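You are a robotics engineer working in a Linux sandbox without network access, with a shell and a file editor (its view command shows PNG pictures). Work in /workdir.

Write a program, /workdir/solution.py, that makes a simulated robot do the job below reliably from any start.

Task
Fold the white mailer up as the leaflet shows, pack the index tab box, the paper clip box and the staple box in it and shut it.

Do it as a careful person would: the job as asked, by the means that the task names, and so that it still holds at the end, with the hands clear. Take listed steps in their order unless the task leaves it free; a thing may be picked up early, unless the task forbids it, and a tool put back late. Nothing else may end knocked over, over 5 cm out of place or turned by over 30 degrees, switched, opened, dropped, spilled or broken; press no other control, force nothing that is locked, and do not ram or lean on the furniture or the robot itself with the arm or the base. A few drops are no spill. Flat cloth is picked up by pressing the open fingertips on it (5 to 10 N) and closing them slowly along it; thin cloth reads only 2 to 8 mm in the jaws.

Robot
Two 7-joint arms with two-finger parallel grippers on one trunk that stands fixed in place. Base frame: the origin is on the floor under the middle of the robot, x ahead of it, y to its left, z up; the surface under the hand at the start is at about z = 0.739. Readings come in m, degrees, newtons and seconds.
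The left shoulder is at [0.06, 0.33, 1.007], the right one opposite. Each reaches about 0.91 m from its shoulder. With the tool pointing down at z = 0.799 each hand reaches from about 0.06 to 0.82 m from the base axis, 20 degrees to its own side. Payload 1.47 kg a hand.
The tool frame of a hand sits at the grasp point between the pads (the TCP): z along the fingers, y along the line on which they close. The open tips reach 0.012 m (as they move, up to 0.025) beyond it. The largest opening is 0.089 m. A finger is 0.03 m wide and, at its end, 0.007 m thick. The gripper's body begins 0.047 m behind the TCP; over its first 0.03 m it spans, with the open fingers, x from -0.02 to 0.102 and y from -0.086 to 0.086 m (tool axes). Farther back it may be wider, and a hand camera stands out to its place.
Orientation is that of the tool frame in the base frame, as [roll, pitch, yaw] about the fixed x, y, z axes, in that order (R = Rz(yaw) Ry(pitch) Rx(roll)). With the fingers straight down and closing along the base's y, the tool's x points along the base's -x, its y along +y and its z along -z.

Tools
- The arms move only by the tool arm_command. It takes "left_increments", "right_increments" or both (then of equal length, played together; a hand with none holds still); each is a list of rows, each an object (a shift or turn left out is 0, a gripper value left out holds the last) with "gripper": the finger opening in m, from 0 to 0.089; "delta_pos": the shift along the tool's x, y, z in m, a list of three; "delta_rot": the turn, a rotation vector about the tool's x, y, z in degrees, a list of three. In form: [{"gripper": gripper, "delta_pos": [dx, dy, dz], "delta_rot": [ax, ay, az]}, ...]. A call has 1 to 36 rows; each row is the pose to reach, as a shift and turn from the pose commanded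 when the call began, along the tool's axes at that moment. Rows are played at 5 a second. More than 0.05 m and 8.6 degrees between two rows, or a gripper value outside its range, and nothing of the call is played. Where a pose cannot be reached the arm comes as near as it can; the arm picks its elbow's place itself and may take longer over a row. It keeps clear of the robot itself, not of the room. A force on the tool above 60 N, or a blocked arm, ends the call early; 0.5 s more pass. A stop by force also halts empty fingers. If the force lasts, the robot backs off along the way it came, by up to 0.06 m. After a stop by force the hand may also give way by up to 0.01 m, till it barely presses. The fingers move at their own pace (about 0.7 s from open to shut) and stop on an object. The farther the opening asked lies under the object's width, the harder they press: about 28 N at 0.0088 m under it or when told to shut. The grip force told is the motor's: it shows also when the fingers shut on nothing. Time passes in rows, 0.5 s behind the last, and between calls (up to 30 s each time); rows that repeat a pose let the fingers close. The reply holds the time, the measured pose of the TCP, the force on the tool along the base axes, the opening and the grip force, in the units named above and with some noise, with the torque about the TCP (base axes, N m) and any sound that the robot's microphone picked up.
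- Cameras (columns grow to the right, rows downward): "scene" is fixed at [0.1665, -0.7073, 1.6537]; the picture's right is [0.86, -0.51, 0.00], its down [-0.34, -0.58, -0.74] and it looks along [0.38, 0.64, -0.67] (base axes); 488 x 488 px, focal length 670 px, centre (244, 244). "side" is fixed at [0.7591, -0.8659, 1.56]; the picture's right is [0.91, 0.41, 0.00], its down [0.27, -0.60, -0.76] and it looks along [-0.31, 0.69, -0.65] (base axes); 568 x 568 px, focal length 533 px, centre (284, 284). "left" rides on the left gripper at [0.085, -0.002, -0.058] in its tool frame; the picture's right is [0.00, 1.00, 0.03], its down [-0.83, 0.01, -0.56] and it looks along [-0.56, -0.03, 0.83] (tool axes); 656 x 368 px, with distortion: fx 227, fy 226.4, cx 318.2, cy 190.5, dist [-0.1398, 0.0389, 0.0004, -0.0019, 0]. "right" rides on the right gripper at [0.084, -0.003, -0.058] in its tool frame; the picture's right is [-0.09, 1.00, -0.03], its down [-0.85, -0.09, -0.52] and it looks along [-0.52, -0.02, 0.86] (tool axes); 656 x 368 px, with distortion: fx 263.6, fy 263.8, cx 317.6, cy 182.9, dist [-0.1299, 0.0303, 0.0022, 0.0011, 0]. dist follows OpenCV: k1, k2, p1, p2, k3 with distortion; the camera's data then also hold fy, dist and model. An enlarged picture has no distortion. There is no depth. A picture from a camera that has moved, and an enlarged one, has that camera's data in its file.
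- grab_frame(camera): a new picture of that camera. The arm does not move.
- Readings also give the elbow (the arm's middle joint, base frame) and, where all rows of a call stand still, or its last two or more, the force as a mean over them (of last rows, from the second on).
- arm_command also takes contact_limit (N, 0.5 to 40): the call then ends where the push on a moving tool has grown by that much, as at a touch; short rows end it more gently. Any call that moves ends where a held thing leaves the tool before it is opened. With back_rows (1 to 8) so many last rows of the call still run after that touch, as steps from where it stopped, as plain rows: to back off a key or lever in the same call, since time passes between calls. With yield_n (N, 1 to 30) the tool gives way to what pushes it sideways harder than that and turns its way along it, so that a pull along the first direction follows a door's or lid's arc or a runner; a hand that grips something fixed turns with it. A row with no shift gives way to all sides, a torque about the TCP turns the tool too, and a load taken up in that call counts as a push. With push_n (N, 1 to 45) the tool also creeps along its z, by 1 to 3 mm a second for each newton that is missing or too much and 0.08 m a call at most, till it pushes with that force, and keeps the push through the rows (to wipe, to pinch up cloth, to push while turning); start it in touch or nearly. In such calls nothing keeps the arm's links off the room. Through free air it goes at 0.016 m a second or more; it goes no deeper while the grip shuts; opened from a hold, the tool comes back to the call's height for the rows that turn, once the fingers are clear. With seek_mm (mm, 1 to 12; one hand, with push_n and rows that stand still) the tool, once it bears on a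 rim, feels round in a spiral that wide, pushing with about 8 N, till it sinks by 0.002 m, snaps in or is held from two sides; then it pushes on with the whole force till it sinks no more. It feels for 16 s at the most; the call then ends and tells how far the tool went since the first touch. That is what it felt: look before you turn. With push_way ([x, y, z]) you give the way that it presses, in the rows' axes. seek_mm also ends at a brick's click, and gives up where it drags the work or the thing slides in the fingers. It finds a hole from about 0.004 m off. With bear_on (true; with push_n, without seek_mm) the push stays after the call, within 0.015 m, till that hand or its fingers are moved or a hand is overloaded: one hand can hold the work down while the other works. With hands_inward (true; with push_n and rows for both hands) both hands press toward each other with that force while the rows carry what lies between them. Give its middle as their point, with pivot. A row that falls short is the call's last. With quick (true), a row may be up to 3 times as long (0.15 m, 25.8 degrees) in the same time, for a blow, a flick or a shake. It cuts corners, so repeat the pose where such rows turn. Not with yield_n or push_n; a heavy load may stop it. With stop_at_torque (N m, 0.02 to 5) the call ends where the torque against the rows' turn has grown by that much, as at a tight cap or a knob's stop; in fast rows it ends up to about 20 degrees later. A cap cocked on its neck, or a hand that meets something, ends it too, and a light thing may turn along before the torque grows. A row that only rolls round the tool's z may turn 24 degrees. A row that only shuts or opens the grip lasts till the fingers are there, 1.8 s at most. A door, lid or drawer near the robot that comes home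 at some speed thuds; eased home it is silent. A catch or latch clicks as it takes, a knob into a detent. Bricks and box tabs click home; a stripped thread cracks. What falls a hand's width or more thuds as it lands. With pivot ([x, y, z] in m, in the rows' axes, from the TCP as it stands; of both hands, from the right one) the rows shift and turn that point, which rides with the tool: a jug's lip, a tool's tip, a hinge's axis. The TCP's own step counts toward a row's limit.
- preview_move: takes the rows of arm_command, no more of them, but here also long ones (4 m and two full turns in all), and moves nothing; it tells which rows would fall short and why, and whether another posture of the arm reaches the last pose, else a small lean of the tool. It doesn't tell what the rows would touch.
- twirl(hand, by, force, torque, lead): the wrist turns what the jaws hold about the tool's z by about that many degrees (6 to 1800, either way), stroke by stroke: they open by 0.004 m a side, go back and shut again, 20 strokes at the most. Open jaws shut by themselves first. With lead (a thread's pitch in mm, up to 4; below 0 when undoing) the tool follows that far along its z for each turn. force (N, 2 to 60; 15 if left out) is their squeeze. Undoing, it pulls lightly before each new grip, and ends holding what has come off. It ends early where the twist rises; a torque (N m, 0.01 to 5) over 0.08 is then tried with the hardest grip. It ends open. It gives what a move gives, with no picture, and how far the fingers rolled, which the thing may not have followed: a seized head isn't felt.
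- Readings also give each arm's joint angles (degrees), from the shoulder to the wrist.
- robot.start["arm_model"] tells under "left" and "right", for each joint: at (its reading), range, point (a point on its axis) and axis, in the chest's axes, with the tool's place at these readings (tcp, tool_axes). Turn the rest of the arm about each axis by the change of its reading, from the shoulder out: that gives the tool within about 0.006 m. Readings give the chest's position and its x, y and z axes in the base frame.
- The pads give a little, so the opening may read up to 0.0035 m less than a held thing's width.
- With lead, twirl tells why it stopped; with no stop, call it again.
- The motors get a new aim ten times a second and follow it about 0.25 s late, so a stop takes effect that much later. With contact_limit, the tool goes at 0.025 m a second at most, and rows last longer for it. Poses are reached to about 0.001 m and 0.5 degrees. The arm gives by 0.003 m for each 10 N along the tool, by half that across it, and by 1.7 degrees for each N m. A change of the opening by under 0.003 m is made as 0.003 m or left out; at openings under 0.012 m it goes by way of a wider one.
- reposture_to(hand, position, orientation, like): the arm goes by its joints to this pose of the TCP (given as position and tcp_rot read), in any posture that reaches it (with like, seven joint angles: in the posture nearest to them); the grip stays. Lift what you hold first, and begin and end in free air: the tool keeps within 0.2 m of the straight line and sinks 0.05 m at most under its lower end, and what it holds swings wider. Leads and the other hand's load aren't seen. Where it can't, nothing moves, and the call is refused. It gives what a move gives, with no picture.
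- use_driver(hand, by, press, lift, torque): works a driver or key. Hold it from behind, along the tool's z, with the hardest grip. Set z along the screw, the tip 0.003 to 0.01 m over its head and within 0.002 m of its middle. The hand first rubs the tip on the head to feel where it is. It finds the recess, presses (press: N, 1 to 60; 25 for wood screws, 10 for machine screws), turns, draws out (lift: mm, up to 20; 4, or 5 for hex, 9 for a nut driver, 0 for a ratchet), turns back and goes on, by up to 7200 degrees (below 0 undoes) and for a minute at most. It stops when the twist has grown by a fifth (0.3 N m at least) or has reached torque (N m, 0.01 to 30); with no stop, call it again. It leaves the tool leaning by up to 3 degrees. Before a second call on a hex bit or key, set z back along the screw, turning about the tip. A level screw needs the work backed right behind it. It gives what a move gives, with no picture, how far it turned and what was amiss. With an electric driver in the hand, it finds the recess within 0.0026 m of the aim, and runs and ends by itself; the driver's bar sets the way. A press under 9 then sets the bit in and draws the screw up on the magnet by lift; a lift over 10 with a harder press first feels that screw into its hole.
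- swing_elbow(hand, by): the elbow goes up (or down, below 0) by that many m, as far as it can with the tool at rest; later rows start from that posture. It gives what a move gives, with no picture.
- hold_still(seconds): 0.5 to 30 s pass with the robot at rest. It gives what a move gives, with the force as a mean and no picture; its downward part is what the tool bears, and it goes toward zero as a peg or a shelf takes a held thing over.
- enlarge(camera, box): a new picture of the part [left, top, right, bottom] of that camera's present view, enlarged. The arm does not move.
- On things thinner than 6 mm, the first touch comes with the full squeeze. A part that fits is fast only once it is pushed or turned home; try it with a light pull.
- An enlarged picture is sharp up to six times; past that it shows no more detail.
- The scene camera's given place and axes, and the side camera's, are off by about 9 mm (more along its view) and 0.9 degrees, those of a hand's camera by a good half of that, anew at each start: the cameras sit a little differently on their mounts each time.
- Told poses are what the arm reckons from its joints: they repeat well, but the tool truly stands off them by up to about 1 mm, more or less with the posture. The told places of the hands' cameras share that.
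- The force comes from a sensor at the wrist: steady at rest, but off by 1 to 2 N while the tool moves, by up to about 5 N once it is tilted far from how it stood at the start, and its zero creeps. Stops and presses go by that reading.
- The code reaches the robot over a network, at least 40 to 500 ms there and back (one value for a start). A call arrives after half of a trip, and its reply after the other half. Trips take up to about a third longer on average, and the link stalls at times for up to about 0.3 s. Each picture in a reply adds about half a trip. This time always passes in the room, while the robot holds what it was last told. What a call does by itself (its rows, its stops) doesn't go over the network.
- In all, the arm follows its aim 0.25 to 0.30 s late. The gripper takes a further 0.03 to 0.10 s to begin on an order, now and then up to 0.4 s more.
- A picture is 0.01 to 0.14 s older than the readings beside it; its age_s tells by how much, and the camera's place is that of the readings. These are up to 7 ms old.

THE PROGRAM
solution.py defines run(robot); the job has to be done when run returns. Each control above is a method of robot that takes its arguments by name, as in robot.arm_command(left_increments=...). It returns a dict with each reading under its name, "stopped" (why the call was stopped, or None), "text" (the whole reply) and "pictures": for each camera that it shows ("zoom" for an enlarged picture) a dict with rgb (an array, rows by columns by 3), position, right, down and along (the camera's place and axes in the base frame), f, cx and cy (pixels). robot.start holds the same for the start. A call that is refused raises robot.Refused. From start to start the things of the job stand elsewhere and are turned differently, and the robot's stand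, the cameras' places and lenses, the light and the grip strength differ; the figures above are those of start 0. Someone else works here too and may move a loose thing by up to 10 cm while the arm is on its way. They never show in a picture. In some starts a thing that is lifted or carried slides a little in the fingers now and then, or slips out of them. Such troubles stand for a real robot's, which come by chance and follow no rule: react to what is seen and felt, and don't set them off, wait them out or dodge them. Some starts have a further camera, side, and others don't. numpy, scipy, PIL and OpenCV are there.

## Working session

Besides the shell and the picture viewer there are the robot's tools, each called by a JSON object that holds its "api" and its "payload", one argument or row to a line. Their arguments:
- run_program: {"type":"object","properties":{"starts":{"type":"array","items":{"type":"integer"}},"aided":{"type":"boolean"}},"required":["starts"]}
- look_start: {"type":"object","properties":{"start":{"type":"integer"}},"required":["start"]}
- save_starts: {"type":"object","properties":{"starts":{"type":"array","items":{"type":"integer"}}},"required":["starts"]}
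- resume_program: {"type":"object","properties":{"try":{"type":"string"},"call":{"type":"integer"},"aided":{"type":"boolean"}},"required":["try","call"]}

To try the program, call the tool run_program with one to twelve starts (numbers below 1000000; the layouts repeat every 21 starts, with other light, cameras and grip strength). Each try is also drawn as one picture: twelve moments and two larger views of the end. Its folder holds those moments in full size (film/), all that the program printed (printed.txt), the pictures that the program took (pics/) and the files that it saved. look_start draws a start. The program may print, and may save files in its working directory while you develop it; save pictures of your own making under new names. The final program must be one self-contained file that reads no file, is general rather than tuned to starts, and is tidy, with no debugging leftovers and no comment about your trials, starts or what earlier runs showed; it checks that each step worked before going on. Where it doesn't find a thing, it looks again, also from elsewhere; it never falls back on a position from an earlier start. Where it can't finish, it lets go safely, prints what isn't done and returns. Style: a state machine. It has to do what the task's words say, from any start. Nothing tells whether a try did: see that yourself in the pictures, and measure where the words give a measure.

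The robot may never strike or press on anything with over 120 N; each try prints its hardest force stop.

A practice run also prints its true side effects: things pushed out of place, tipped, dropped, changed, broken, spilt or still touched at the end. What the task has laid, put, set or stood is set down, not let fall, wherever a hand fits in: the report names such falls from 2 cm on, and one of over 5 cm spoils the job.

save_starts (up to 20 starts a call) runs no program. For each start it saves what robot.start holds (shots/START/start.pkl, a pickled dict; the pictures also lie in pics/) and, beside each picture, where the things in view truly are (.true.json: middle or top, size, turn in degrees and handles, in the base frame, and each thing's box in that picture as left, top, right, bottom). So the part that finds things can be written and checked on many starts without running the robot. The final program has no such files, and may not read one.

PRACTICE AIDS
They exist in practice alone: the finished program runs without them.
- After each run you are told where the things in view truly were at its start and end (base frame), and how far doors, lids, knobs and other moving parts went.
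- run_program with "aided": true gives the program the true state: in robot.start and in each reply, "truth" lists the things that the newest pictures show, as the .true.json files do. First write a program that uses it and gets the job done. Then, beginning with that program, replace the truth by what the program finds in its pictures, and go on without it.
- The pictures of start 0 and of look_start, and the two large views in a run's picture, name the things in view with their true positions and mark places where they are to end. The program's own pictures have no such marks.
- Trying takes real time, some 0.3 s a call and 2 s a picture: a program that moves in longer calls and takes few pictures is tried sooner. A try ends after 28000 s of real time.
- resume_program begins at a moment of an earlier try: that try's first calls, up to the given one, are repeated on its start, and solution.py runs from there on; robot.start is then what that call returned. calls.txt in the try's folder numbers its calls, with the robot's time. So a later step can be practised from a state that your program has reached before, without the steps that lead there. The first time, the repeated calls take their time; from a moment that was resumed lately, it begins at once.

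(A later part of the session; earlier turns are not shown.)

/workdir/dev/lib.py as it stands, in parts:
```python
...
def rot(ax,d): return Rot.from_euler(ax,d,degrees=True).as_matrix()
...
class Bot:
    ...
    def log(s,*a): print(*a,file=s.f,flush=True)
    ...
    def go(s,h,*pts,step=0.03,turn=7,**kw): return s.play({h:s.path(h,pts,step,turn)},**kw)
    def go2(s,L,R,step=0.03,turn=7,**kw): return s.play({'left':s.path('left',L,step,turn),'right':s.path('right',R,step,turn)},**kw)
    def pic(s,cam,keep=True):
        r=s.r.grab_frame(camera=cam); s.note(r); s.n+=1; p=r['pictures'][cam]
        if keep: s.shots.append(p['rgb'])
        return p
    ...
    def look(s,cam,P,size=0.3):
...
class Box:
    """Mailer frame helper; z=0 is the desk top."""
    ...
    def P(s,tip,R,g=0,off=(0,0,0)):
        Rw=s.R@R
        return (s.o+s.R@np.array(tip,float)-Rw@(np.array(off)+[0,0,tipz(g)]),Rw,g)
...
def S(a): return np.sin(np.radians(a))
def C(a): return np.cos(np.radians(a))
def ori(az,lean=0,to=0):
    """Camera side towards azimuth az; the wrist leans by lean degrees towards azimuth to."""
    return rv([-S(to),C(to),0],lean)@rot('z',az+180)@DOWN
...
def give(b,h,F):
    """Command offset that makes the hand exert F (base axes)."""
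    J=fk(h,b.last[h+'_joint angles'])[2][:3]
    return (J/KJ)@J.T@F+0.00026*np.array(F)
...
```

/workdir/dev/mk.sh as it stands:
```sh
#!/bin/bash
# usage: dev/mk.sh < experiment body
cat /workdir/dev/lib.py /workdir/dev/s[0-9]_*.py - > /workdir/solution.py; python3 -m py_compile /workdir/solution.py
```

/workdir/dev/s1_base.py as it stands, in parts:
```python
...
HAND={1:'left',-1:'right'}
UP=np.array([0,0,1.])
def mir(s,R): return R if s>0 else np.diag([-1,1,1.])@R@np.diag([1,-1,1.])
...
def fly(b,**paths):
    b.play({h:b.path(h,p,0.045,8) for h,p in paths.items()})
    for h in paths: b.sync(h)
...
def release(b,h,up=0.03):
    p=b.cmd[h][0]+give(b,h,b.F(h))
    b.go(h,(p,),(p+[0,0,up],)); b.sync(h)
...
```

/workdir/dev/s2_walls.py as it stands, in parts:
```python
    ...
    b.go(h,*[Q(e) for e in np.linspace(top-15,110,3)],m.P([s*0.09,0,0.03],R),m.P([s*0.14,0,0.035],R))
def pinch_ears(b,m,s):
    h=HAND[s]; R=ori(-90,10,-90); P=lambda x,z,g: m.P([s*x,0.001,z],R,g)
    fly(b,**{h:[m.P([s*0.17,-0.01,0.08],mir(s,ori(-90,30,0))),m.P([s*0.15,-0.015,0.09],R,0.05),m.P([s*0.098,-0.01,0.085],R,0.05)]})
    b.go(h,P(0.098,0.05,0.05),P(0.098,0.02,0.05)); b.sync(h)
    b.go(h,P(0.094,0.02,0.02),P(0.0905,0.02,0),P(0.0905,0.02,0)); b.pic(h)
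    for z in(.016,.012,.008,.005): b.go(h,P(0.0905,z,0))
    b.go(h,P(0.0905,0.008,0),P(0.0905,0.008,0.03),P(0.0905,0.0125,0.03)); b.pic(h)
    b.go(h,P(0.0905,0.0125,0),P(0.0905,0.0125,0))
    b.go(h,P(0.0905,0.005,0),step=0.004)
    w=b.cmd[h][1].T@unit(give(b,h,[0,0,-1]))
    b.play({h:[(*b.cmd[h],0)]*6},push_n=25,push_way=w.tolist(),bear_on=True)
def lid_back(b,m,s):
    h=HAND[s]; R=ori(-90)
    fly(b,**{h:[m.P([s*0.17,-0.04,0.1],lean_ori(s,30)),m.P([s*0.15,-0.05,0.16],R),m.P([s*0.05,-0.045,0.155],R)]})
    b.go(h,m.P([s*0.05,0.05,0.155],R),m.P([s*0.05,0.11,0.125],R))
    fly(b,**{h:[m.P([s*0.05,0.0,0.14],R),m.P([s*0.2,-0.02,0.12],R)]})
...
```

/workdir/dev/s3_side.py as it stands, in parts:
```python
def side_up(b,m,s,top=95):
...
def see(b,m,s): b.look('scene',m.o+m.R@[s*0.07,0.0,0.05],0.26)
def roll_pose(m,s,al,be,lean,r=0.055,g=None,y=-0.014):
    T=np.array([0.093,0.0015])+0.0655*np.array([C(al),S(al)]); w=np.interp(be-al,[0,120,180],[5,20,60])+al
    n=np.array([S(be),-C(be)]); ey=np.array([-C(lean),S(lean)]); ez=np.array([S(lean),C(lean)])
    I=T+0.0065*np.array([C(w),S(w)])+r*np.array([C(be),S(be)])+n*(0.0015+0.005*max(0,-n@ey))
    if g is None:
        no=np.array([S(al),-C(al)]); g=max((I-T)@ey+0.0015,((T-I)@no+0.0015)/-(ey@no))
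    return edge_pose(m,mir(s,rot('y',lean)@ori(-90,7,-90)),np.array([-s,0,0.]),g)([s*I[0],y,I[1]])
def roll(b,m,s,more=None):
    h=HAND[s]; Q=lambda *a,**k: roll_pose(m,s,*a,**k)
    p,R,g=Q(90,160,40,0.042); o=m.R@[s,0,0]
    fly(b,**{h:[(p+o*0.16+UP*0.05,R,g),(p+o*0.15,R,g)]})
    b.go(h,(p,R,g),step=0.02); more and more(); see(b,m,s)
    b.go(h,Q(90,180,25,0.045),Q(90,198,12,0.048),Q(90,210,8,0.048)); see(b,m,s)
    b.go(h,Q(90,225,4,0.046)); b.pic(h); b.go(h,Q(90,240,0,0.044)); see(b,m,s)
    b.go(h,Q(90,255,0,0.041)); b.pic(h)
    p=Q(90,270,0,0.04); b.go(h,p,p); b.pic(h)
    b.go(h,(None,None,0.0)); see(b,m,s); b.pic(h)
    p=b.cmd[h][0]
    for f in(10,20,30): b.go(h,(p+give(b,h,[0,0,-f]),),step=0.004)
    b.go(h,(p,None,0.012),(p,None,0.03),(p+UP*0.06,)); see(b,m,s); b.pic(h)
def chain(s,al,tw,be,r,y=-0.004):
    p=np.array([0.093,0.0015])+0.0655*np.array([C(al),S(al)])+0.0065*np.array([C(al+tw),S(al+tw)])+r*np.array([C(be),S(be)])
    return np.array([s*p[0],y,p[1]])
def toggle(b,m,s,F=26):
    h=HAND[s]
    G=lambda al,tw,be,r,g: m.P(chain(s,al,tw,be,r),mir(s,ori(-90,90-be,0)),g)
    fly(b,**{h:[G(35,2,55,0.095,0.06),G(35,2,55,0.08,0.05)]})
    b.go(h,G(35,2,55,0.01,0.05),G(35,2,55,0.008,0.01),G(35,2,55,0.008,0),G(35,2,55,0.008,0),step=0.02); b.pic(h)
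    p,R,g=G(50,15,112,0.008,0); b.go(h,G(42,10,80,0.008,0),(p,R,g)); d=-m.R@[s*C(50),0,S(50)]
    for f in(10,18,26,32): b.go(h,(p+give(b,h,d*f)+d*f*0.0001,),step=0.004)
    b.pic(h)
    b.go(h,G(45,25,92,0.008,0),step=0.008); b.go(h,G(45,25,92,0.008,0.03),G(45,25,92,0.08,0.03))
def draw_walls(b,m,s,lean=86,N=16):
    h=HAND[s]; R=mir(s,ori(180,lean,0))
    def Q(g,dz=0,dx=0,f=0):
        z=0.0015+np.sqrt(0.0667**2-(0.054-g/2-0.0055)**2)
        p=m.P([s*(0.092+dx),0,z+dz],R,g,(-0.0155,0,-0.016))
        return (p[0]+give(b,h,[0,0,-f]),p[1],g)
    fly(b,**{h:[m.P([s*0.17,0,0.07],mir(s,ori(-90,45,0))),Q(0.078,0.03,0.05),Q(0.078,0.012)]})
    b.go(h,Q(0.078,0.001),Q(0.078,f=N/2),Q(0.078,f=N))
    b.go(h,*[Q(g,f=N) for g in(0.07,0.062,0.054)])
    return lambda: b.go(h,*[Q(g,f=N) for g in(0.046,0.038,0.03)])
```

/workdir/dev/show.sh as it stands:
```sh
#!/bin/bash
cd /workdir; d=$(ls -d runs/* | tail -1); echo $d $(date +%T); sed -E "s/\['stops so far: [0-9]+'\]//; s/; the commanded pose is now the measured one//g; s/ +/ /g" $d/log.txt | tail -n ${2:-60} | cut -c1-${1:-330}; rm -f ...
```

View /tmp/m.png

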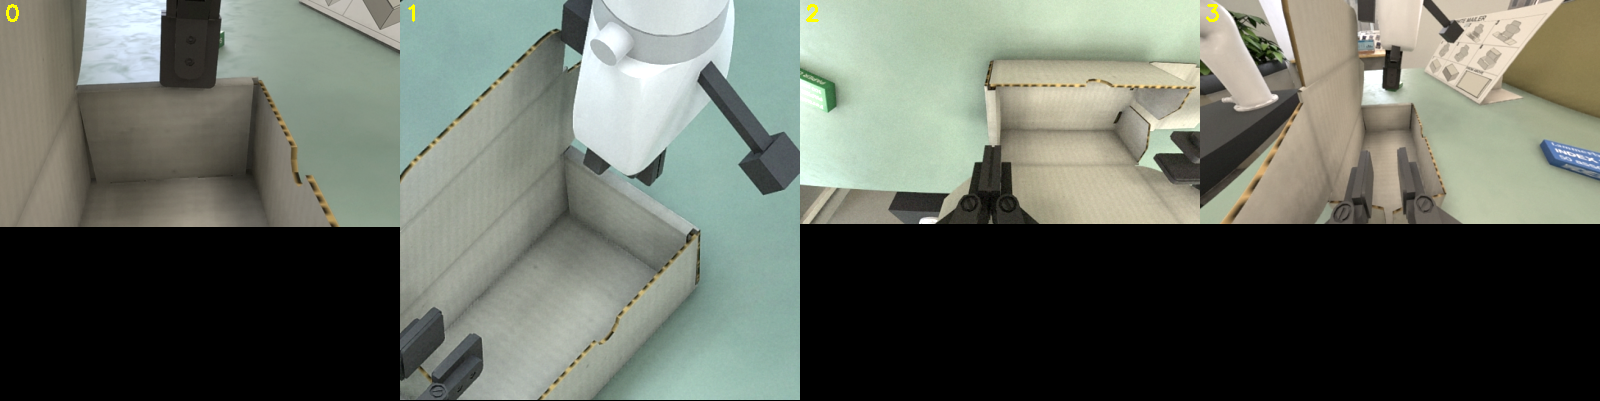

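```bash
cd /workdir && python3 - <<'EOF'
s=open('dev/s3_side.py').read()
i=s.index("def roll(b"); j=s.index("def draw_walls")
s=s[:i]+'''def roll(b,m,s,more=None):
    h=HAND[s]; Q=lambda *a,**k: roll_pose(m,s,*a,**k)
    p,R,g=Q(90,160,40,0.046); o=m.R@[s,0,0]
    fly(b,**{h:[(p+o*0.16+UP*0.05,R,g),(p+o*0.15,R,g)]})
    b.go(h,(p+o*0.002,R,g),step=0.02); more and more()
    b.go(h,Q(90,180,25,0.048),Q(90,198,12,0.05),Q(90,210,8,0.05),Q(90,225,4,0.05),Q(90,240,0,0.05),Q(90,252,0,0.05))
def side_pose(m,s,x,z,g): return m.P([s*x,-0.012,z],ori(-90,7,-90),g)
def lock(b,m,s):
    h=HAND[s]; P=lambda *a: side_pose(m,s,*a)
    b.go(h,P(0.080,0.025,0.034),P(0.080,0.01,0.034)); o=0.024
    for i in range(6):
        b.go(h,P(0.0945-max(o-0.008,0.0095)/2,0.01,0),P(0.0945-max(o-0.008,0.0095)/2,0.01,0)); o=b.last[h+'_opening']
        if o<0.0105: break
        b.go(h,P(0.0945-o/2,0.01,o+0.005))
    p=b.cmd[h][0]
    b.go(h,(p+give(b,h,[0,0,-25]),),(p+give(b,h,[0,0,-6]),),step=0.005)
    b.go(h,(None,None,0.035)); b.go(h,P(0.088,0.085,0.035),P(0.088,0.085,0),P(0.088,0.071,0))
    p=b.cmd[h][0]; b.go(h,(p+give(b,h,[0,0,-36]),),step=0.003)
    b.go(h,(p,),(p+UP*0.015,))
def grip_side(b,m,s,N=22):
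    h=HAND[s]; P=lambda *a: side_pose(m,s,*a)
    b.go(h,P(0.09,0.085,0.035),P(0.09,0.04,0.035),P(0.09,0.04,0),P(0.09,0.04,0))
    b.go(h,(b.cmd[h][0]+give(b,h,[0,0,-N]),),step=0.005)
'''+s[j:]
s=s.replace("for g in(0.046,0.038,0.03)]","for g in(0.046,0.038,0.03,0.022)]")
open('dev/s3_side.py','w').write(s)
s=open('dev/s2_walls.py').read()
i=s.index("def pinch_ears"); j=s.index("def lid_back")
open('dev/s2_walls.py','w').write(s[:i]+s[j:])
EOF
dev/mk.sh <<'EOF'
def ex(b):
    b.pic('scene',False); m=Box(b)
    fly(b,right=[(b.cmd['right'][0]+m.R@[-0.1,0,0.02],)])
    grip_side(b,m,1); side_up(b,m,-1); see(b,m,-1); roll(b,m,-1); see(b,m,-1); lock(b,m,-1); b.pic('right'); see(b,m,-1)
EOF
```

```text
(no output)
```

{"api": "resume_program", "payload": {
  "try": "047_start16",
  "call": 121,
  "aided": true
}}

```text
start 16: the program ran to its end; ended at 233 s after 20 calls; force stops 1, the hardest at 64 N; side effects: starter box right side is still touched; starter box right inner is still touched; starter box left inner is still touched; picture: runs/048_start16/film.png
truly, at the start (base frame, m): white mailer middle [0.547, 0.064, 0.747], turned 75.0 degrees; index tab box middle [0.861, -0.062, 0.754], turned -39.0 degrees; white mailer inside top [0.543, 0.065, 0.749], turned 75.0 degrees; paper clip box middle [0.587, 0.354, 0.754], turned 56.0 degrees; staple box middle [0.793, -0.363, 0.754], turned -168.0 degrees; white mailer right outer wall middle [0.58, 0.185, 0.747], turned to -0.0 degrees (shut 90.0, open 0.0); white mailer right wall top middle [0.59, 0.22, 0.747], turned to 0.0 degrees (shut 90.0, open 0.0); white mailer right back ear middle [0.495, 0.196, 0.747], turned to 0.0 degrees (shut 90.0, open 0.0); white mailer right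 inner wall middle [0.599, 0.254, 0.747], turned to 0.0 degrees (shut 90.0, open 0.0); white mailer right front ear middle [0.659, 0.151, 0.747], turned to -0.0 degrees (shut 90.0, open 0.0); white mailer right lid wing middle [0.409, 0.211, 0.747], turned to 0.0 degrees (shut 90.0, open 0.0); white mailer back wall middle [0.463, 0.087, 0.747], turned to -0.0 degrees (shut 90.0, open 0.0); white mailer front wall middle [0.63, 0.041, 0.747], turned to 0.0 degrees (shut 90.0, open 0.0); white mailer left inner wall middle [0.495, -0.126, 0.747], turned to 0.0 degrees (shut 90.0, open 0.0); white mailer lid middle [0.381, 0.109, 0.747], turned to -0.0 degrees (shut 90.0, open 0.0); white mailer left wall top middle [0.504, -0.092, 0.747], turned to 0.0 degrees (shut 90.0, open 0.0)
truly, at the end (base frame, m): white mailer middle [0.547, 0.023, 0.747], turned 89.0 degrees; index tab box middle [0.861, -0.062, 0.754], turned -39.0 degrees; white mailer inside top [0.543, 0.023, 0.749], turned 89.0 degrees; paper clip box middle [0.587, 0.354, 0.754], turned 56.0 degrees; staple box middle [0.793, -0.363, 0.754], turned -168.0 degrees; white mailer right wall top middle [0.549, 0.112, 0.812], turned to 91.6 degrees (shut 90.0, open 0.0); white mailer left inner wall middle [0.544, -0.114, 0.839], turned to 19.3 degrees (shut 90.0, open 0.0); white mailer left wall top middle [0.544, -0.108, 0.805], turned to 5.7 degrees (shut 90.0, open 0.0); white mailer right inner wall middle [0.549, 0.109, 0.78], turned to 88.8 degrees (shut 90.0, open 0.0); white mailer right outer wall middle [0.549, 0.116, 0.78], turned to 90.4 degrees (shut 90.0, open 0.0); white mailer right front ear middle [0.58, 0.112, 0.779], turned to 90.0 degrees (shut 90.0, open 0.0); white mailer right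 back ear middle [0.52, 0.113, 0.778], turned to 90.0 degrees (shut 90.0, open 0.0); white mailer left outer wall middle [0.544, -0.088, 0.775], turned to 56.8 degrees (shut 90.0, open 0.0); white mailer left front ear middle [0.576, -0.068, 0.779], turned to 89.5 degrees (shut 90.0, open 0.0); white mailer left lid wing middle [0.498, -0.082, 0.864], turned to 1.0 degrees (shut 90.0, open 0.0); white mailer left back ear middle [0.515, -0.067, 0.778], turned to 88.5 degrees (shut 90.0, open 0.0)
truly, parts that move: white mailer right outer wall turns from 90 (shut) to 0 (open) degrees: -0 at the start, -0 to 90.4 on the way, 90.4 at the end; white mailer right wall top turns from 90 (shut) to 0 (open) degrees: 0 at the start, 0 to 94.8 on the way, 91.6 at the end; white mailer right back ear turns from 90 (shut) to 0 (open) degrees: 0 at the start, 0 to 90 on the way, 90 at the end; white mailer right inner wall turns from 90 (shut) to 0 (open) degrees: 0 at the start, 0 to 107.5 on the way, 88.8 at the end; white mailer right front ear turns from 90 (shut) to 0 (open) degrees: -0 at the start, -0 to 90 on the way, 90 at the end; white mailer right lid wing turns from 90 (shut) to 0 (open) degrees: 0 at the start, -0.7 to 0 on the way, -0.7 at the end; white mailer back wall turns from 90 (shut) to 0 (open) degrees: -0 at the start, -0 to 91.1 on the way, 91 at the end; white mailer front wall turns from 90 (shut) to 0 (open) degrees: 0 at the start, 0 to 88.3 on the way, 88.3 at the end
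```

```bash
cd /workdir && dev/show.sh 200 50
```

```text
runs/048_start16 18:26:07
#2 t=201.4 R(-171.7 -2.8 119.3) e(0.9 1.2 0.3) F(-1.0 2.0 0.8) o21.9 | l=6 rbe=90 rfe=90 riw=86 row=90 rwt=94
#3 t=203.9 L(89.9 -12.3 39.8) e(0.4 -0.0 0.4) F(0.1 0.0 0.2) o9.5 | bw=91 fw=88
#4 t=205.2 L(89.7 -12.6 39.8) e(5.4 -2.6 13.8) F(4.5 -1.6 13.8) o9.5 | 
#5 t=209.6 R(-208.8 -24.6 21.6) e(-0.4 0.2 -0.6) F(-0.2 0.1 -0.1) o60.0 | 
#6 t=210.9 R(-209.7 -25.7 2.7) e(0.7 -0.6 0.8) F(0.0 0.1 -0.1) o60.0 | 
#7 t=211.8 R(-209.7 -25.3 2.3) e(0.3 -0.6 1.1) F(-1.0 0.3 1.5) o60.0 | 
#8 t=213.4 R(-201.0 -25.1 2.3) e(0.1 -5.8 0.3) F(-2.9 -7.3 2.9) o61.5 | lfe=83
#9 t=215.7 R(-171.4 -25.0 59.0) e(0.7 -3.0 2.0) F(-1.6 -4.3 3.9) o61.2 | liw=41 lwt=16
#10 t=217.4 R(-210.8 -25.5 61.0) e(0.4 -0.8 0.7) F(-0.3 -0.1 0.1) o60.0 | liw=17 lwt=3
#11 t=220.9 R(-157.1 -5.7 86.8) e(0.6 -1.1 -0.2) F(-0.5 -0.4 -0.5) o60.0 | liw=30 low=23 lwt=11
#12 t=222.8 R(-77.5 -13.8 133.7) e(7.0 -28.7 4.2) F(-7.2 -41.3 14.7) o69.5 | lfe=84
#13 t=225.1 R(-189.9 -5.6 102.7) e(0.4 -1.9 0.5) F(-0.4 0.1 -0.1) o60.0 | liw=17 lwt=4 riw=89 rwt=91
 pic 0 
#15 t=227.4 R(-222.2 -14.7 71.3) e(0.6 -0.5 0.1) F(-0.7 0.9 -0.6) o60.0 | 
#16 t=229.8 R(-91.4 -22.7 78.8) e(7.0 -17.8 7.3) F(-3.4 -22.1 11.0) o62.1 | lbe=88 lfe=87 liw=14 low=63 lwt=-2
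#17 t=232.2 R(-91.4 -31.8 60.6) e(15.7 -12.6 35.3) F(-0.3 -4.9 3.2) o39.3 stopped in row 9 (right hand): the force on the tool passed its limit at 64 N (the readings are from after the stop) | liw=18 
 pic 1 lfe=90
 pic 2 
```

View /tmp/m.png

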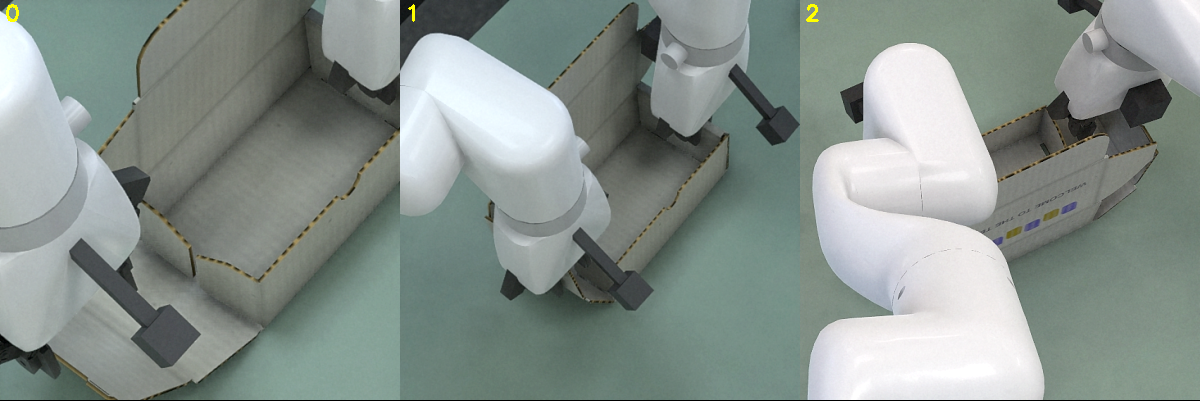

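```bash
cd /workdir && cat >> dev/s3_side.py <<'EOF'
def spread(b,m,s):
    h=HAND[s]; R=mir(s,ori(180,70,0)); P=lambda x,z,g: m.P([s*x,0,z],R,g)
    fly(b,**{h:[P(0.125,0.06,0.01),P(0.115,0.028,0.01)]})
    b.go(h,P(0.09,0.028,0.01),P(0.075,0.028,0.02),P(0.06,0.028,0.04),P(0.058,0.028,0.06)); b.pic(h)
    for g in(0.074,0.08,0.085,0.089): b.go(h,P(0.058,0.028,g))
    b.pic(h)
    b.go(h,P(0.06,0.028,0.04),P(0.075,0.028,0.02),P(0.115,0.028,0.02),P(0.15,0.07,0.02)); b.pic(h)
EOF
dev/mk.sh <<'EOF'
def ex(b):
    b.pic('scene',False); m=Box(b)
    fly(b,right=[(b.cmd['right'][0]+m.R@[-0.06,0,0.0],)])
    grip_side(b,m,1); spread(b,m,-1); side_up(b,m,-1); see(b,m,-1); roll(b,m,-1); see(b,m,-1); lock(b,m,-1); b.pic('right'); see(b,m,-1)
EOF
```

```text
(no output)
```

{"api": "resume_program", "payload": {
  "try": "047_start16",
  "call": 121,
  "aided": true
}}

```text
start 16: the program ran to its end; ended at 263 s after 43 calls; force stops 0; side effects: starter box right side is still touched; starter box right inner is still touched; picture: runs/049_start16/film.png
truly, at the start (base frame, m): white mailer middle [0.547, 0.064, 0.747], turned 75.0 degrees; index tab box middle [0.861, -0.062, 0.754], turned -39.0 degrees; white mailer inside top [0.543, 0.065, 0.749], turned 75.0 degrees; paper clip box middle [0.587, 0.354, 0.754], turned 56.0 degrees; staple box middle [0.793, -0.363, 0.754], turned -168.0 degrees; white mailer right outer wall middle [0.58, 0.185, 0.747], turned to -0.0 degrees (shut 90.0, open 0.0); white mailer right wall top middle [0.59, 0.22, 0.747], turned to 0.0 degrees (shut 90.0, open 0.0); white mailer right back ear middle [0.495, 0.196, 0.747], turned to 0.0 degrees (shut 90.0, open 0.0); white mailer right inner wall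 middle [0.599, 0.254, 0.747], turned to 0.0 degrees (shut 90.0, open 0.0); white mailer right front ear middle [0.659, 0.151, 0.747], turned to -0.0 degrees (shut 90.0, open 0.0); white mailer right lid wing middle [0.409, 0.211, 0.747], turned to 0.0 degrees (shut 90.0, open 0.0); white mailer back wall middle [0.463, 0.087, 0.747], turned to -0.0 degrees (shut 90.0, open 0.0); white mailer front wall middle [0.63, 0.041, 0.747], turned to 0.0 degrees (shut 90.0, open 0.0); white mailer left inner wall middle [0.495, -0.126, 0.747], turned to 0.0 degrees (shut 90.0, open 0.0); white mailer lid middle [0.381, 0.109, 0.747], turned to -0.0 degrees (shut 90.0, open 0.0); white mailer left wall top middle [0.504, -0.092, 0.747], turned to 0.0 degrees (shut 90.0, open 0.0)
truly, at the end (base frame, m): white mailer middle [0.536, -0.002, 0.748], turned 86.0 degrees; index tab box middle [0.861, -0.062, 0.754], turned -39.0 degrees; white mailer inside top [0.532, -0.002, 0.749], turned 86.0 degrees; paper clip box middle [0.587, 0.354, 0.754], turned 56.0 degrees; staple box middle [0.793, -0.363, 0.754], turned -168.0 degrees; white mailer right wall top middle [0.542, 0.088, 0.812], turned to 94.4 degrees (shut 90.0, open 0.0); white mailer right outer wall middle [0.542, 0.092, 0.78], turned to 89.6 degrees (shut 90.0, open 0.0); white mailer right inner wall middle [0.542, 0.085, 0.78], turned to 86.0 degrees (shut 90.0, open 0.0); white mailer right front ear middle [0.572, 0.086, 0.779], turned to 89.5 degrees (shut 90.0, open 0.0); white mailer left wall top middle [0.53, -0.092, 0.813], turned to 94.9 degrees (shut 90.0, open 0.0); white mailer right back ear middle [0.511, 0.09, 0.779], turned to 89.5 degrees (shut 90.0, open 0.0); white mailer left lid wing middle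 [0.479, -0.104, 0.865], turned to 0.0 degrees (shut 90.0, open 0.0); white mailer left inner wall middle [0.53, -0.089, 0.78], turned to 85.5 degrees (shut 90.0, open 0.0); white mailer left outer wall middle [0.53, -0.095, 0.781], turned to 89.6 degrees (shut 90.0, open 0.0); white mailer left front ear middle [0.561, -0.094, 0.779], turned to 89.5 degrees (shut 90.0, open 0.0); white mailer right lid wing middle [0.493, 0.107, 0.865], turned to -0.7 degrees (shut 90.0, open 0.0)
truly, parts that move: white mailer right outer wall turns from 90 (shut) to 0 (open) degrees: -0 at the start, -0 to 90.1 on the way, 89.6 at the end; white mailer right wall top turns from 90 (shut) to 0 (open) degrees: 0 at the start, 0 to 94.5 on the way, 94.4 at the end; white mailer right back ear turns from 90 (shut) to 0 (open) degrees: 0 at the start, 0 to 89.7 on the way, 89.5 at the end; white mailer right inner wall turns from 90 (shut) to 0 (open) degrees: 0 at the start, 0 to 86.5 on the way, 86 at the end; white mailer right front ear turns from 90 (shut) to 0 (open) degrees: -0 at the start, -0 to 89.7 on the way, 89.5 at the end; white mailer right lid wing turns from 90 (shut) to 0 (open) degrees: 0 at the start, -0.7 to 0 on the way, -0.7 at the end; white mailer back wall turns from 90 (shut) to 0 (open) degrees: -0 at the start, -0 to 90.1 on the way, 87.8 at the end; white mailer front wall turns from 90 (shut) to 0 (open) degrees: 0 at the start, 0 to 88.3 on the way, 87.9 at the end
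```

```bash
cd /workdir && dev/show.sh 200 50
```

```text
runs/049_start16 18:28:34
#2 t=200.4 R(-133.1 -2.2 99.7) e(0.1 -0.2 0.7) F(-0.9 2.2 0.9) o21.9 | lbe=89 lfe=83 l=6 rfe=90 riw=86 row=90 rwt=94
#3 t=202.9 L(89.7 -12.7 39.4) e(0.7 -0.2 -0.0) F(0.1 0.1 0.1) o9.5 | fw=88 rbe=90
#4 t=204.2 L(89.8 -12.8 39.2) e(5.8 -2.5 13.2) F(-3.0 0.1 19.9) o9.5 | 
#5 t=205.7 R(-114.9 -0.3 27.9) e(0.4 0.1 -0.2) F(-1.0 1.7 -0.2) o10.0 | 
#6 t=207.2 R(-58.7 0.1 27.6) e(-0.2 -0.7 -0.3) F(-0.9 0.4 0.0) o60.0 | lbe=161 lfe=162
#8 t=208.5 R(-59.2 -0.0 27.7) e(-0.2 -1.2 -0.2) F(-0.6 -0.1 1.3) o73.6 | bw=90 lbe=172 lfe=172
#9 t=210.7 R(-58.2 -0.4 27.1) e(0.3 -0.3 -0.8) F(-1.2 -0.5 1.8) o79.6 | 
#10 t=212.2 R(-58.0 -0.4 27.0) e(0.2 -0.3 -0.8) F(-1.6 -0.8 0.6) o84.0 | bw=87
#11 t=213.6 R(-57.7 -0.1 27.2) e(0.0 -0.2 -0.6) F(-1.8 -1.4 1.0) o87.6 | bw=85 fw=85 lfe=169
#13 t=215.9 R(-149.5 0.3 69.7) e(-0.3 0.6 -0.1) F(-1.1 1.8 0.1) o20.4 | lbe=102
#15 t=220.1 R(-208.3 -24.3 21.9) e(-0.7 0.8 -0.3) F(-0.1 -0.1 -0.2) o60.4 | bw=87 fw=87
#16 t=221.3 R(-209.2 -25.7 2.2) e(0.8 -0.1 0.3) F(-0.2 0.2 0.5) o60.4 | 
#17 t=222.3 R(-209.5 -25.7 2.2) e(0.7 -0.3 1.0) F(0.1 0.1 1.0) o60.4 | 
#18 t=223.2 R(-209.4 -25.6 2.1) e(0.6 -0.2 1.6) F(-0.9 -0.1 4.1) o60.4 | 
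#19 t=224.5 R(-201.1 -26.0 1.8) e(0.9 -6.0 0.5) F(-0.6 -6.8 2.8) o61.5 | lfe=101
#20 t=226.8 R(-172.6 -25.4 57.8) e(1.0 -4.2 1.4) F(-1.3 -4.4 4.2) o61.5 | liw=40 lwt=15
#21 t=228.7 R(-210.4 -25.5 59.7) e(0.5 -0.3 0.1) F(-0.2 0.0 -0.2) o60.4 | liw=17 lwt=2
#22 t=231.4 R(-156.4 -5.8 86.8) e(0.8 -0.4 -0.2) F(-0.8 -0.5 -0.5) o60.4 | liw=30 low=24 lwt=10
#23 t=233.3 R(-48.3 -5.9 127.9) e(1.0 -0.1 0.6) F(-1.1 -1.7 1.5) o60.4 | liw=27
#24 t=235.6 R(-187.9 -5.3 101.9) e(0.3 0.2 -0.3) F(-0.1 0.0 -0.1) o60.4 | liw=17 lwt=3
 pic 3 
#26 t=238.0 R(-222.0 -14.6 71.1) e(0.7 -0.3 -0.2) F(-0.7 0.9 -0.3) o60.4 | 
#27 t=240.3 R(-73.9 -15.0 72.6) e(0.8 -0.1 1.1) F(-0.9 -1.1 1.0) o61.2 | liw=38 low=91 lwt=26
#28 t=243.4 R(-83.0 -16.8 29.8) e(2.6 -0.2 5.5) F(0.1 -0.6 -0.5) o24.5 stopped in row 9 (right hand): the held thing left the tool | lbe=93 lfe=93 liw=59 lwt=99
#29 t=244.3 R(-83.0 -16.9 28.8) e(2.9 -0.3 4.5) F(0.4 -1.4 5.4) o24.5 | 
 pic 4 
#31 t=245.6 R(-79.4 -12.8 10.1) e(0.7 0.4 0.1) F(0.1 0.4 0.9) o34.3 | lbe=91 lfe=91
#32 t=246.7 R(-84.9 -12.3 10.3) e(0.4 1.1 1.0) F(-0.9 1.9 2.7) o23.1 | liw=83 low=89 lwt=84
#33 t=248.2 R(-82.8 -12.3 10.2) e(0.4 0.1 0.2) F(-0.5 0.6 0.1) o28.4 | liw=79
#34 t=249.3 R(-86.3 -12.9 9.7) e(1.0 0.3 0.5) F(-1.9 0.0 2.4) o18.9 | liw=96 lwt=75
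#35 t=250.7 R(-84.8 -12.8 9.5) e(0.8 0.2 -0.5) F(-0.1 -0.3 0.0) o23.6 | liw=98
#36 t=251.8 R(-89.8 -13.0 9.8) e(0.9 -0.8 0.4) F(-1.7 -2.5 2.6) o9.5 | liw=110 lwt=70
#37 t=253.9 R(-89.5 -12.0 9.7) e(1.3 0.2 3.8) F(-3.1 -1.7 7.6) o9.2 | 
#38 t=256.1 R(-90.4 -11.9 10.2) e(1.1 -0.7 3.8) F(-0.1 -0.2 0.0) o35.2 | liw=104 lwt=75
#39 t=258.6 R(-88.2 -12.5 70.9) e(0.5 -0.4 -0.1) F(-0.1 -0.2 0.0) | liw=101 lwt=78
#40 t=260.9 R(-87.2 -12.7 67.7) e(7.7 4.0 18.4) F(0.1 0.7 25.7) heard: click, click | liw=86 lwt=95
#41 t=262.1 R(-87.8 -12.4 85.7) e(0.4 0.1 -0.3) F(-0.2 -0.1 0.0) | 
 pic 6 
```

View /tmp/m.png

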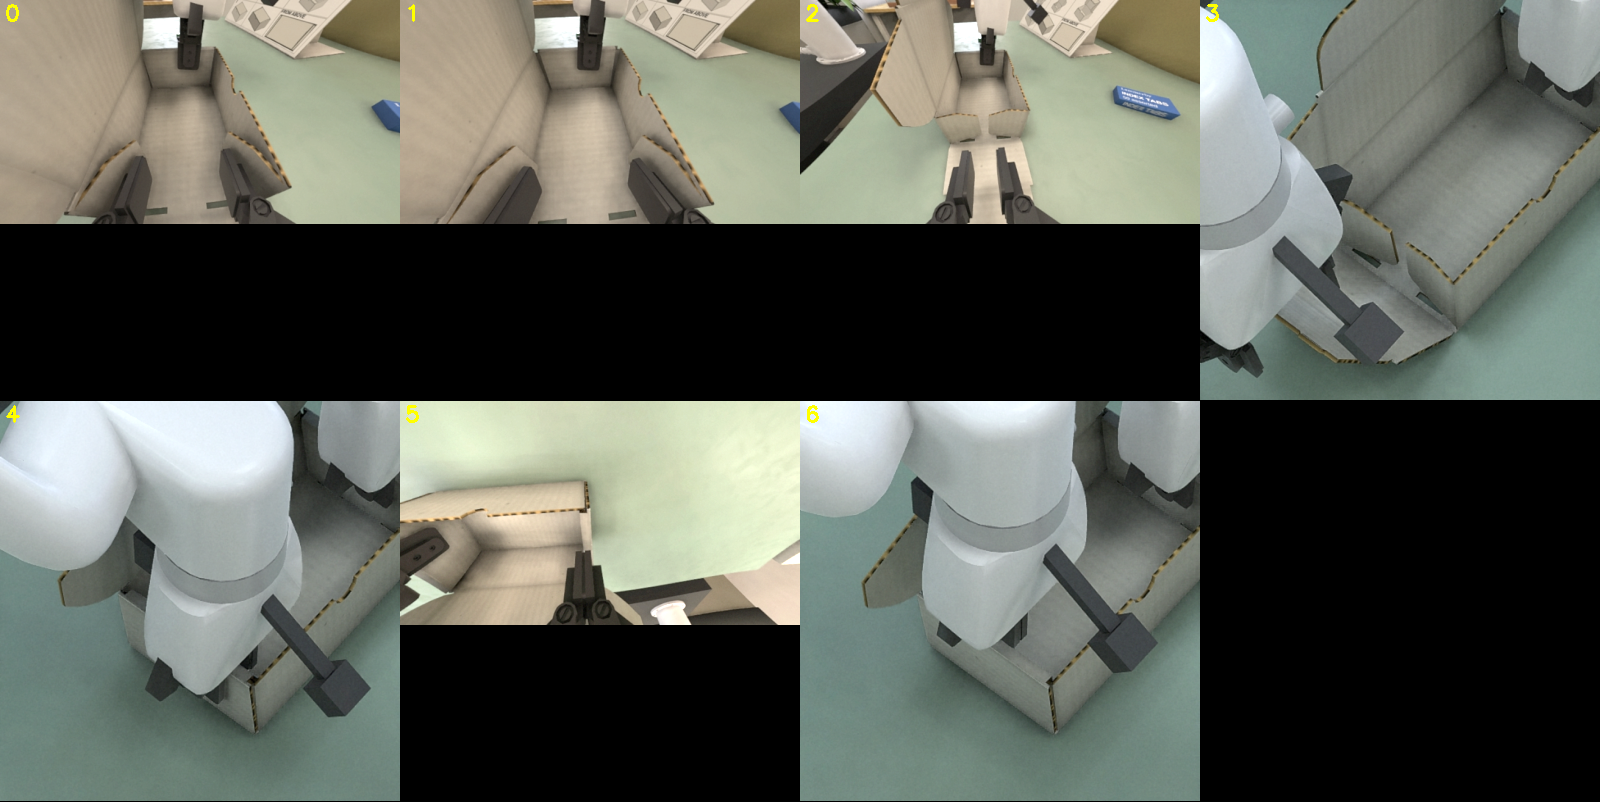

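```bash
cd /workdir
cat > dev/s4_lid.py <<'EOF'
LID=np.array([0,0.056,0.067])
def on_lid(lam,x,u,w): return LID+rot('x',lam)@[x,-w,u]
def wing_pose(m,s,lam,phi,g,up=0):
    p=on_lid(lam,s*(0.0825+0.036*C(phi)),0.066+up,0.036*S(phi))
    return m.P(p,rot('x',lam)@mir(s,ori(-phi)),g)
def wings(b,m,lam=4,top=43):
    both=lambda keys,**k: b.go2(*[[wing_pose(m,s,*q) for q in keys] for s in(1,-1)],**k)
    fly(b,**{HAND[s]:[m.P([s*0.13,-0.03,0.12],ori(-90)),m.P([s*0.13,-0.03,0.18],mir(s,ori(-60)),0.04),wing_pose(m,s,lam,0,0.04,0.045)] for s in(1,-1)})
    both([(lam,0,0.04,0.02),(lam,0,0.04),(lam,0,0),(lam,0,0)]); b.look('scene',m.o+UP*0.1,0.4)
    both([(lam,a,0) for a in np.linspace(8,97,12)]); b.look('scene',m.o+UP*0.1,0.4)
    both([(a,97,0) for a in np.linspace(lam,top,8)]); b.look('scene',m.o+UP*0.1,0.4)
    both([(top,90,0),(top,90,0.02),(top,90,0.02,0.04),(top,60,0.02,0.06)]); b.pic('left')
    fly(b,**{HAND[s]:[m.P([s*0.2,-0.05,0.15],mir(s,ori(-90,20,0)),0.02)] for s in(1,-1)}); b.look('scene',m.o+UP*0.08,0.3)
def on_tuck(lam,tau,x,r,n=0): return on_lid(lam,x,0.1038+r*C(tau)+n*S(tau),r*S(tau)-n*C(tau))
def crease_tuck(b,m,lam,top=85):
    h='right'; P=lambda l,t,g,x=-0.052: m.P(on_tuck(l,t,x,0.032),rot('x',l+t)@mir(-1,ori(180,90,0)),g)
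    fly(b,right=[P(lam,0,0.06,-0.15),P(lam,0,0.06,-0.1)]); b.pic(h)
    b.go(h,P(lam,0,0.06),P(lam,0,0),P(lam,0,0))
    b.go(h,*[P(lam,t,0) for t in np.linspace(8,top,11)]); b.look('scene',m.o+UP*0.08,0.3)
    b.go(h,*[P(lam,t,0) for t in np.linspace(top-8,42,5)],P(lam,42,0.025),P(lam,42,0.025,-0.11)); b.pic(h)
EOF
dev/mk.sh <<'EOF'
def ex(b):
    b.pic('scene',False); m=Box(b); b.g['left']=0
    fly(b,right=[m.P([-0.15,-0.03,0.12],ori(-90))])
    release(b,'left',0); p,R=b.cmd['left']
    b.go('left',(p+[0,0,0.003],),(p+[-0.085,0,0.003],),(p+[-0.085,0,0],)); b.go('left',(None,None,0.035)); b.go('left',(p+[-0.085,0,0.05],))
    b.pic('scene',False); m=Box(b); b.log(m.o,b.T['white mailer']['yaw'])
    wings(b,m); crease_tuck(b,m,b.T['lid']['now']-2)
EOF
```

```text
(no output)
```

{"api": "resume_program", "payload": {
  "try": "049_start16",
  "call": 162,
  "aided": true
}}

```text
start 16: the program ran to its end; ended at 305 s after 26 calls; force stops 0; side effects: none; picture: runs/050_start16/film.png
truly, at the start (base frame, m): white mailer middle [0.547, 0.064, 0.747], turned 75.0 degrees; index tab box middle [0.861, -0.062, 0.754], turned -39.0 degrees; white mailer inside top [0.543, 0.065, 0.749], turned 75.0 degrees; paper clip box middle [0.587, 0.354, 0.754], turned 56.0 degrees; staple box middle [0.793, -0.363, 0.754], turned -168.0 degrees; white mailer right outer wall middle [0.58, 0.185, 0.747], turned to -0.0 degrees (shut 90.0, open 0.0); white mailer right wall top middle [0.59, 0.22, 0.747], turned to 0.0 degrees (shut 90.0, open 0.0); white mailer right back ear middle [0.495, 0.196, 0.747], turned to 0.0 degrees (shut 90.0, open 0.0); white mailer right inner wall middle [0.599, 0.254, 0.747], turned to 0.0 degrees (shut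 90.0, open 0.0); white mailer right front ear middle [0.659, 0.151, 0.747], turned to -0.0 degrees (shut 90.0, open 0.0); white mailer right lid wing middle [0.409, 0.211, 0.747], turned to 0.0 degrees (shut 90.0, open 0.0); white mailer back wall middle [0.463, 0.087, 0.747], turned to -0.0 degrees (shut 90.0, open 0.0); white mailer front wall middle [0.63, 0.041, 0.747], turned to 0.0 degrees (shut 90.0, open 0.0); white mailer left inner wall middle [0.495, -0.126, 0.747], turned to 0.0 degrees (shut 90.0, open 0.0); white mailer lid middle [0.381, 0.109, 0.747], turned to -0.0 degrees (shut 90.0, open 0.0); white mailer left wall top middle [0.504, -0.092, 0.747], turned to 0.0 degrees (shut 90.0, open 0.0)
truly, at the end (base frame, m): white mailer middle [0.524, 0.037, 0.747], turned 76.0 degrees; index tab box middle [0.861, -0.062, 0.754], turned -39.0 degrees; white mailer inside top [0.52, 0.038, 0.749], turned 76.0 degrees; paper clip box middle [0.587, 0.354, 0.754], turned 56.0 degrees; staple box middle [0.793, -0.363, 0.754], turned -168.0 degrees; white mailer right lid wing middle [0.527, 0.139, 0.857], turned to 41.9 degrees (shut 90.0, open 0.0); white mailer left lid wing middle [0.482, -0.052, 0.856], turned to 53.3 degrees (shut 90.0, open 0.0); white mailer left wall top middle [0.502, -0.051, 0.812], turned to 93.2 degrees (shut 90.0, open 0.0); white mailer right wall top middle [0.546, 0.124, 0.812], turned to 93.1 degrees (shut 90.0, open 0.0); white mailer left outer wall middle [0.501, -0.054, 0.78], turned to 89.6 degrees (shut 90.0, open 0.0); white mailer left inner wall middle [0.503, -0.047, 0.78], turned to 86.2 degrees (shut 90.0, open 0.0); white mailer left front ear middle [0.532, -0.058, 0.779], turned to 90.0 degrees (shut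 90.0, open 0.0); white mailer right back ear middle [0.517, 0.131, 0.778], turned to 89.5 degrees (shut 90.0, open 0.0); white mailer right outer wall middle [0.547, 0.127, 0.78], turned to 89.6 degrees (shut 90.0, open 0.0); white mailer tuck flap middle [0.512, 0.04, 0.939], turned to 0.0 degrees (shut 90.0, open 0.0); white mailer right inner wall middle [0.545, 0.12, 0.78], turned to 86.2 degrees (shut 90.0, open 0.0)
truly, parts that move: white mailer right outer wall turns from 90 (shut) to 0 (open) degrees: -0 at the start, -0 to 90.1 on the way, 89.6 at the end; white mailer right wall top turns from 90 (shut) to 0 (open) degrees: 0 at the start, 0 to 94.5 on the way, 93.1 at the end; white mailer right back ear turns from 90 (shut) to 0 (open) degrees: 0 at the start, 0 to 89.7 on the way, 89.5 at the end; white mailer right inner wall turns from 90 (shut) to 0 (open) degrees: 0 at the start, 0 to 86.5 on the way, 86.2 at the end; white mailer right front ear turns from 90 (shut) to 0 (open) degrees: -0 at the start, -0 to 89.7 on the way, 89.5 at the end; white mailer right lid wing turns from 90 (shut) to 0 (open) degrees: 0 at the start, -0.7 to 96.7 on the way, 41.9 at the end; white mailer back wall turns from 90 (shut) to 0 (open) degrees: -0 at the start, -0 to 90.6 on the way, 90.6 at the end; white mailer front wall turns from 90 (shut) to 0 (open) degrees: 0 at the start, 0 to 89.1 on the way, 89.1 at the end
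```

```bash
cd /workdir && dev/show.sh 260 50
```

```text
runs/050_start16 18:33:02
#2 t=263.7 R(-149.9 -30.3 121.0) e(0.3 0.0 1.0) F(-0.1 0.0 0.0) | bw=89 fw=89 lwt=95 l=6 rbe=90 rfe=90 riw=86 row=90 rwt=94
#3 t=264.8 L(91.0 -12.0 38.4) e(0.3 0.4 -0.3) F(-0.3 0.3 0.6) o9.5 | 
#4 t=266.5 L(84.3 72.8 38.5) e(0.0 -0.7 0.1) F(-0.2 0.1 0.0) o9.5 | lfe=90
#5 t=267.8 L(84.3 72.6 39.0) e(0.1 -0.8 0.1) F(-0.3 0.1 0.1) o34.3 | 
#6 t=268.9 L(85.4 73.4 88.8) e(-0.6 0.4 -0.1) F(-0.3 0.0 -0.2) o34.3 | 
[ 0.451 -0.002 0.746] 86.0
#8 t=272.6 L(118.5 48.1 177.7) e(0.2 -0.1 -0.0) F(-0.4 0.3 -0.3) o39.6 R(-118.9 48.2 177.5) e(-0.1 -0.4 -0.2) F(0.1 -0.3 0.0) o39.9 | lbe=90 low=90
#9 t=274.9 L(118.0 51.4 132.3) e(0.0 -0.4 -0.3) F(-0.2 0.2 0.1) o2.7 R(-118.7 51.7 132.1) e(-0.2 -0.1 -0.5) F(-0.2 -0.2 0.1) o2.7 | liw=86
 pic 0 
#12 t=281.0 L(78.2 15.7 130.0) e(0.2 0.1 -0.1) F(-0.3 -1.3 0.1) o3.2 R(-77.8 16.1 130.1) e(-0.4 0.3 -0.0) F(0.0 1.3 0.0) o3.2 | llw=97 rlw=96
 pic 1 
#14 t=283.6 L(77.4 -14.9 91.2) e(-0.0 -0.6 0.4) F(-0.3 -0.3 0.0) o3.2 R(-78.0 -14.8 90.9) e(-0.2 0.1 0.2) F(-0.8 1.6 2.7) o3.2 | l=41
 pic 2 
#16 t=286.6 L(100.4 -53.3 137.7) e(0.5 -0.1 -0.1) F(0.3 0.6 -0.7) o20.1 R(-100.5 -52.5 137.0) e(-0.2 0.1 -0.9) F(-0.5 -0.3 -0.2) o20.1 | llw=71 rlw=71
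#18 t=290.0 L(199.4 -49.7 149.9) e(-0.3 -0.6 -0.0) F(-0.2 0.2 -0.1) o20.1 R(-200.4 -49.8 148.9) e(-0.0 -0.2 -1.0) F(-0.4 0.5 -0.1) o20.1 | llw=42 rlw=42
 pic 4 
#20 t=293.5 R(-100.3 -30.7 173.2) e(0.0 -0.3 1.5) F(-1.3 1.7 1.3) o60.0 | llw=56 l=17
#22 t=295.2 R(-51.3 -30.9 171.2) e(0.4 0.7 -0.4) F(-1.1 2.0 1.0) | llw=53 l=19
#23 t=300.4 R(-53.9 -47.9 149.6) e(11.1 -2.6 19.8) F(8.5 -3.5 36.8) | l=22
 pic 6 
#25 t=304.3 R(-109.2 -41.0 150.6) e(-0.7 0.8 -1.1) F(-1.5 2.1 1.2) o24.8 | lwt=93
```

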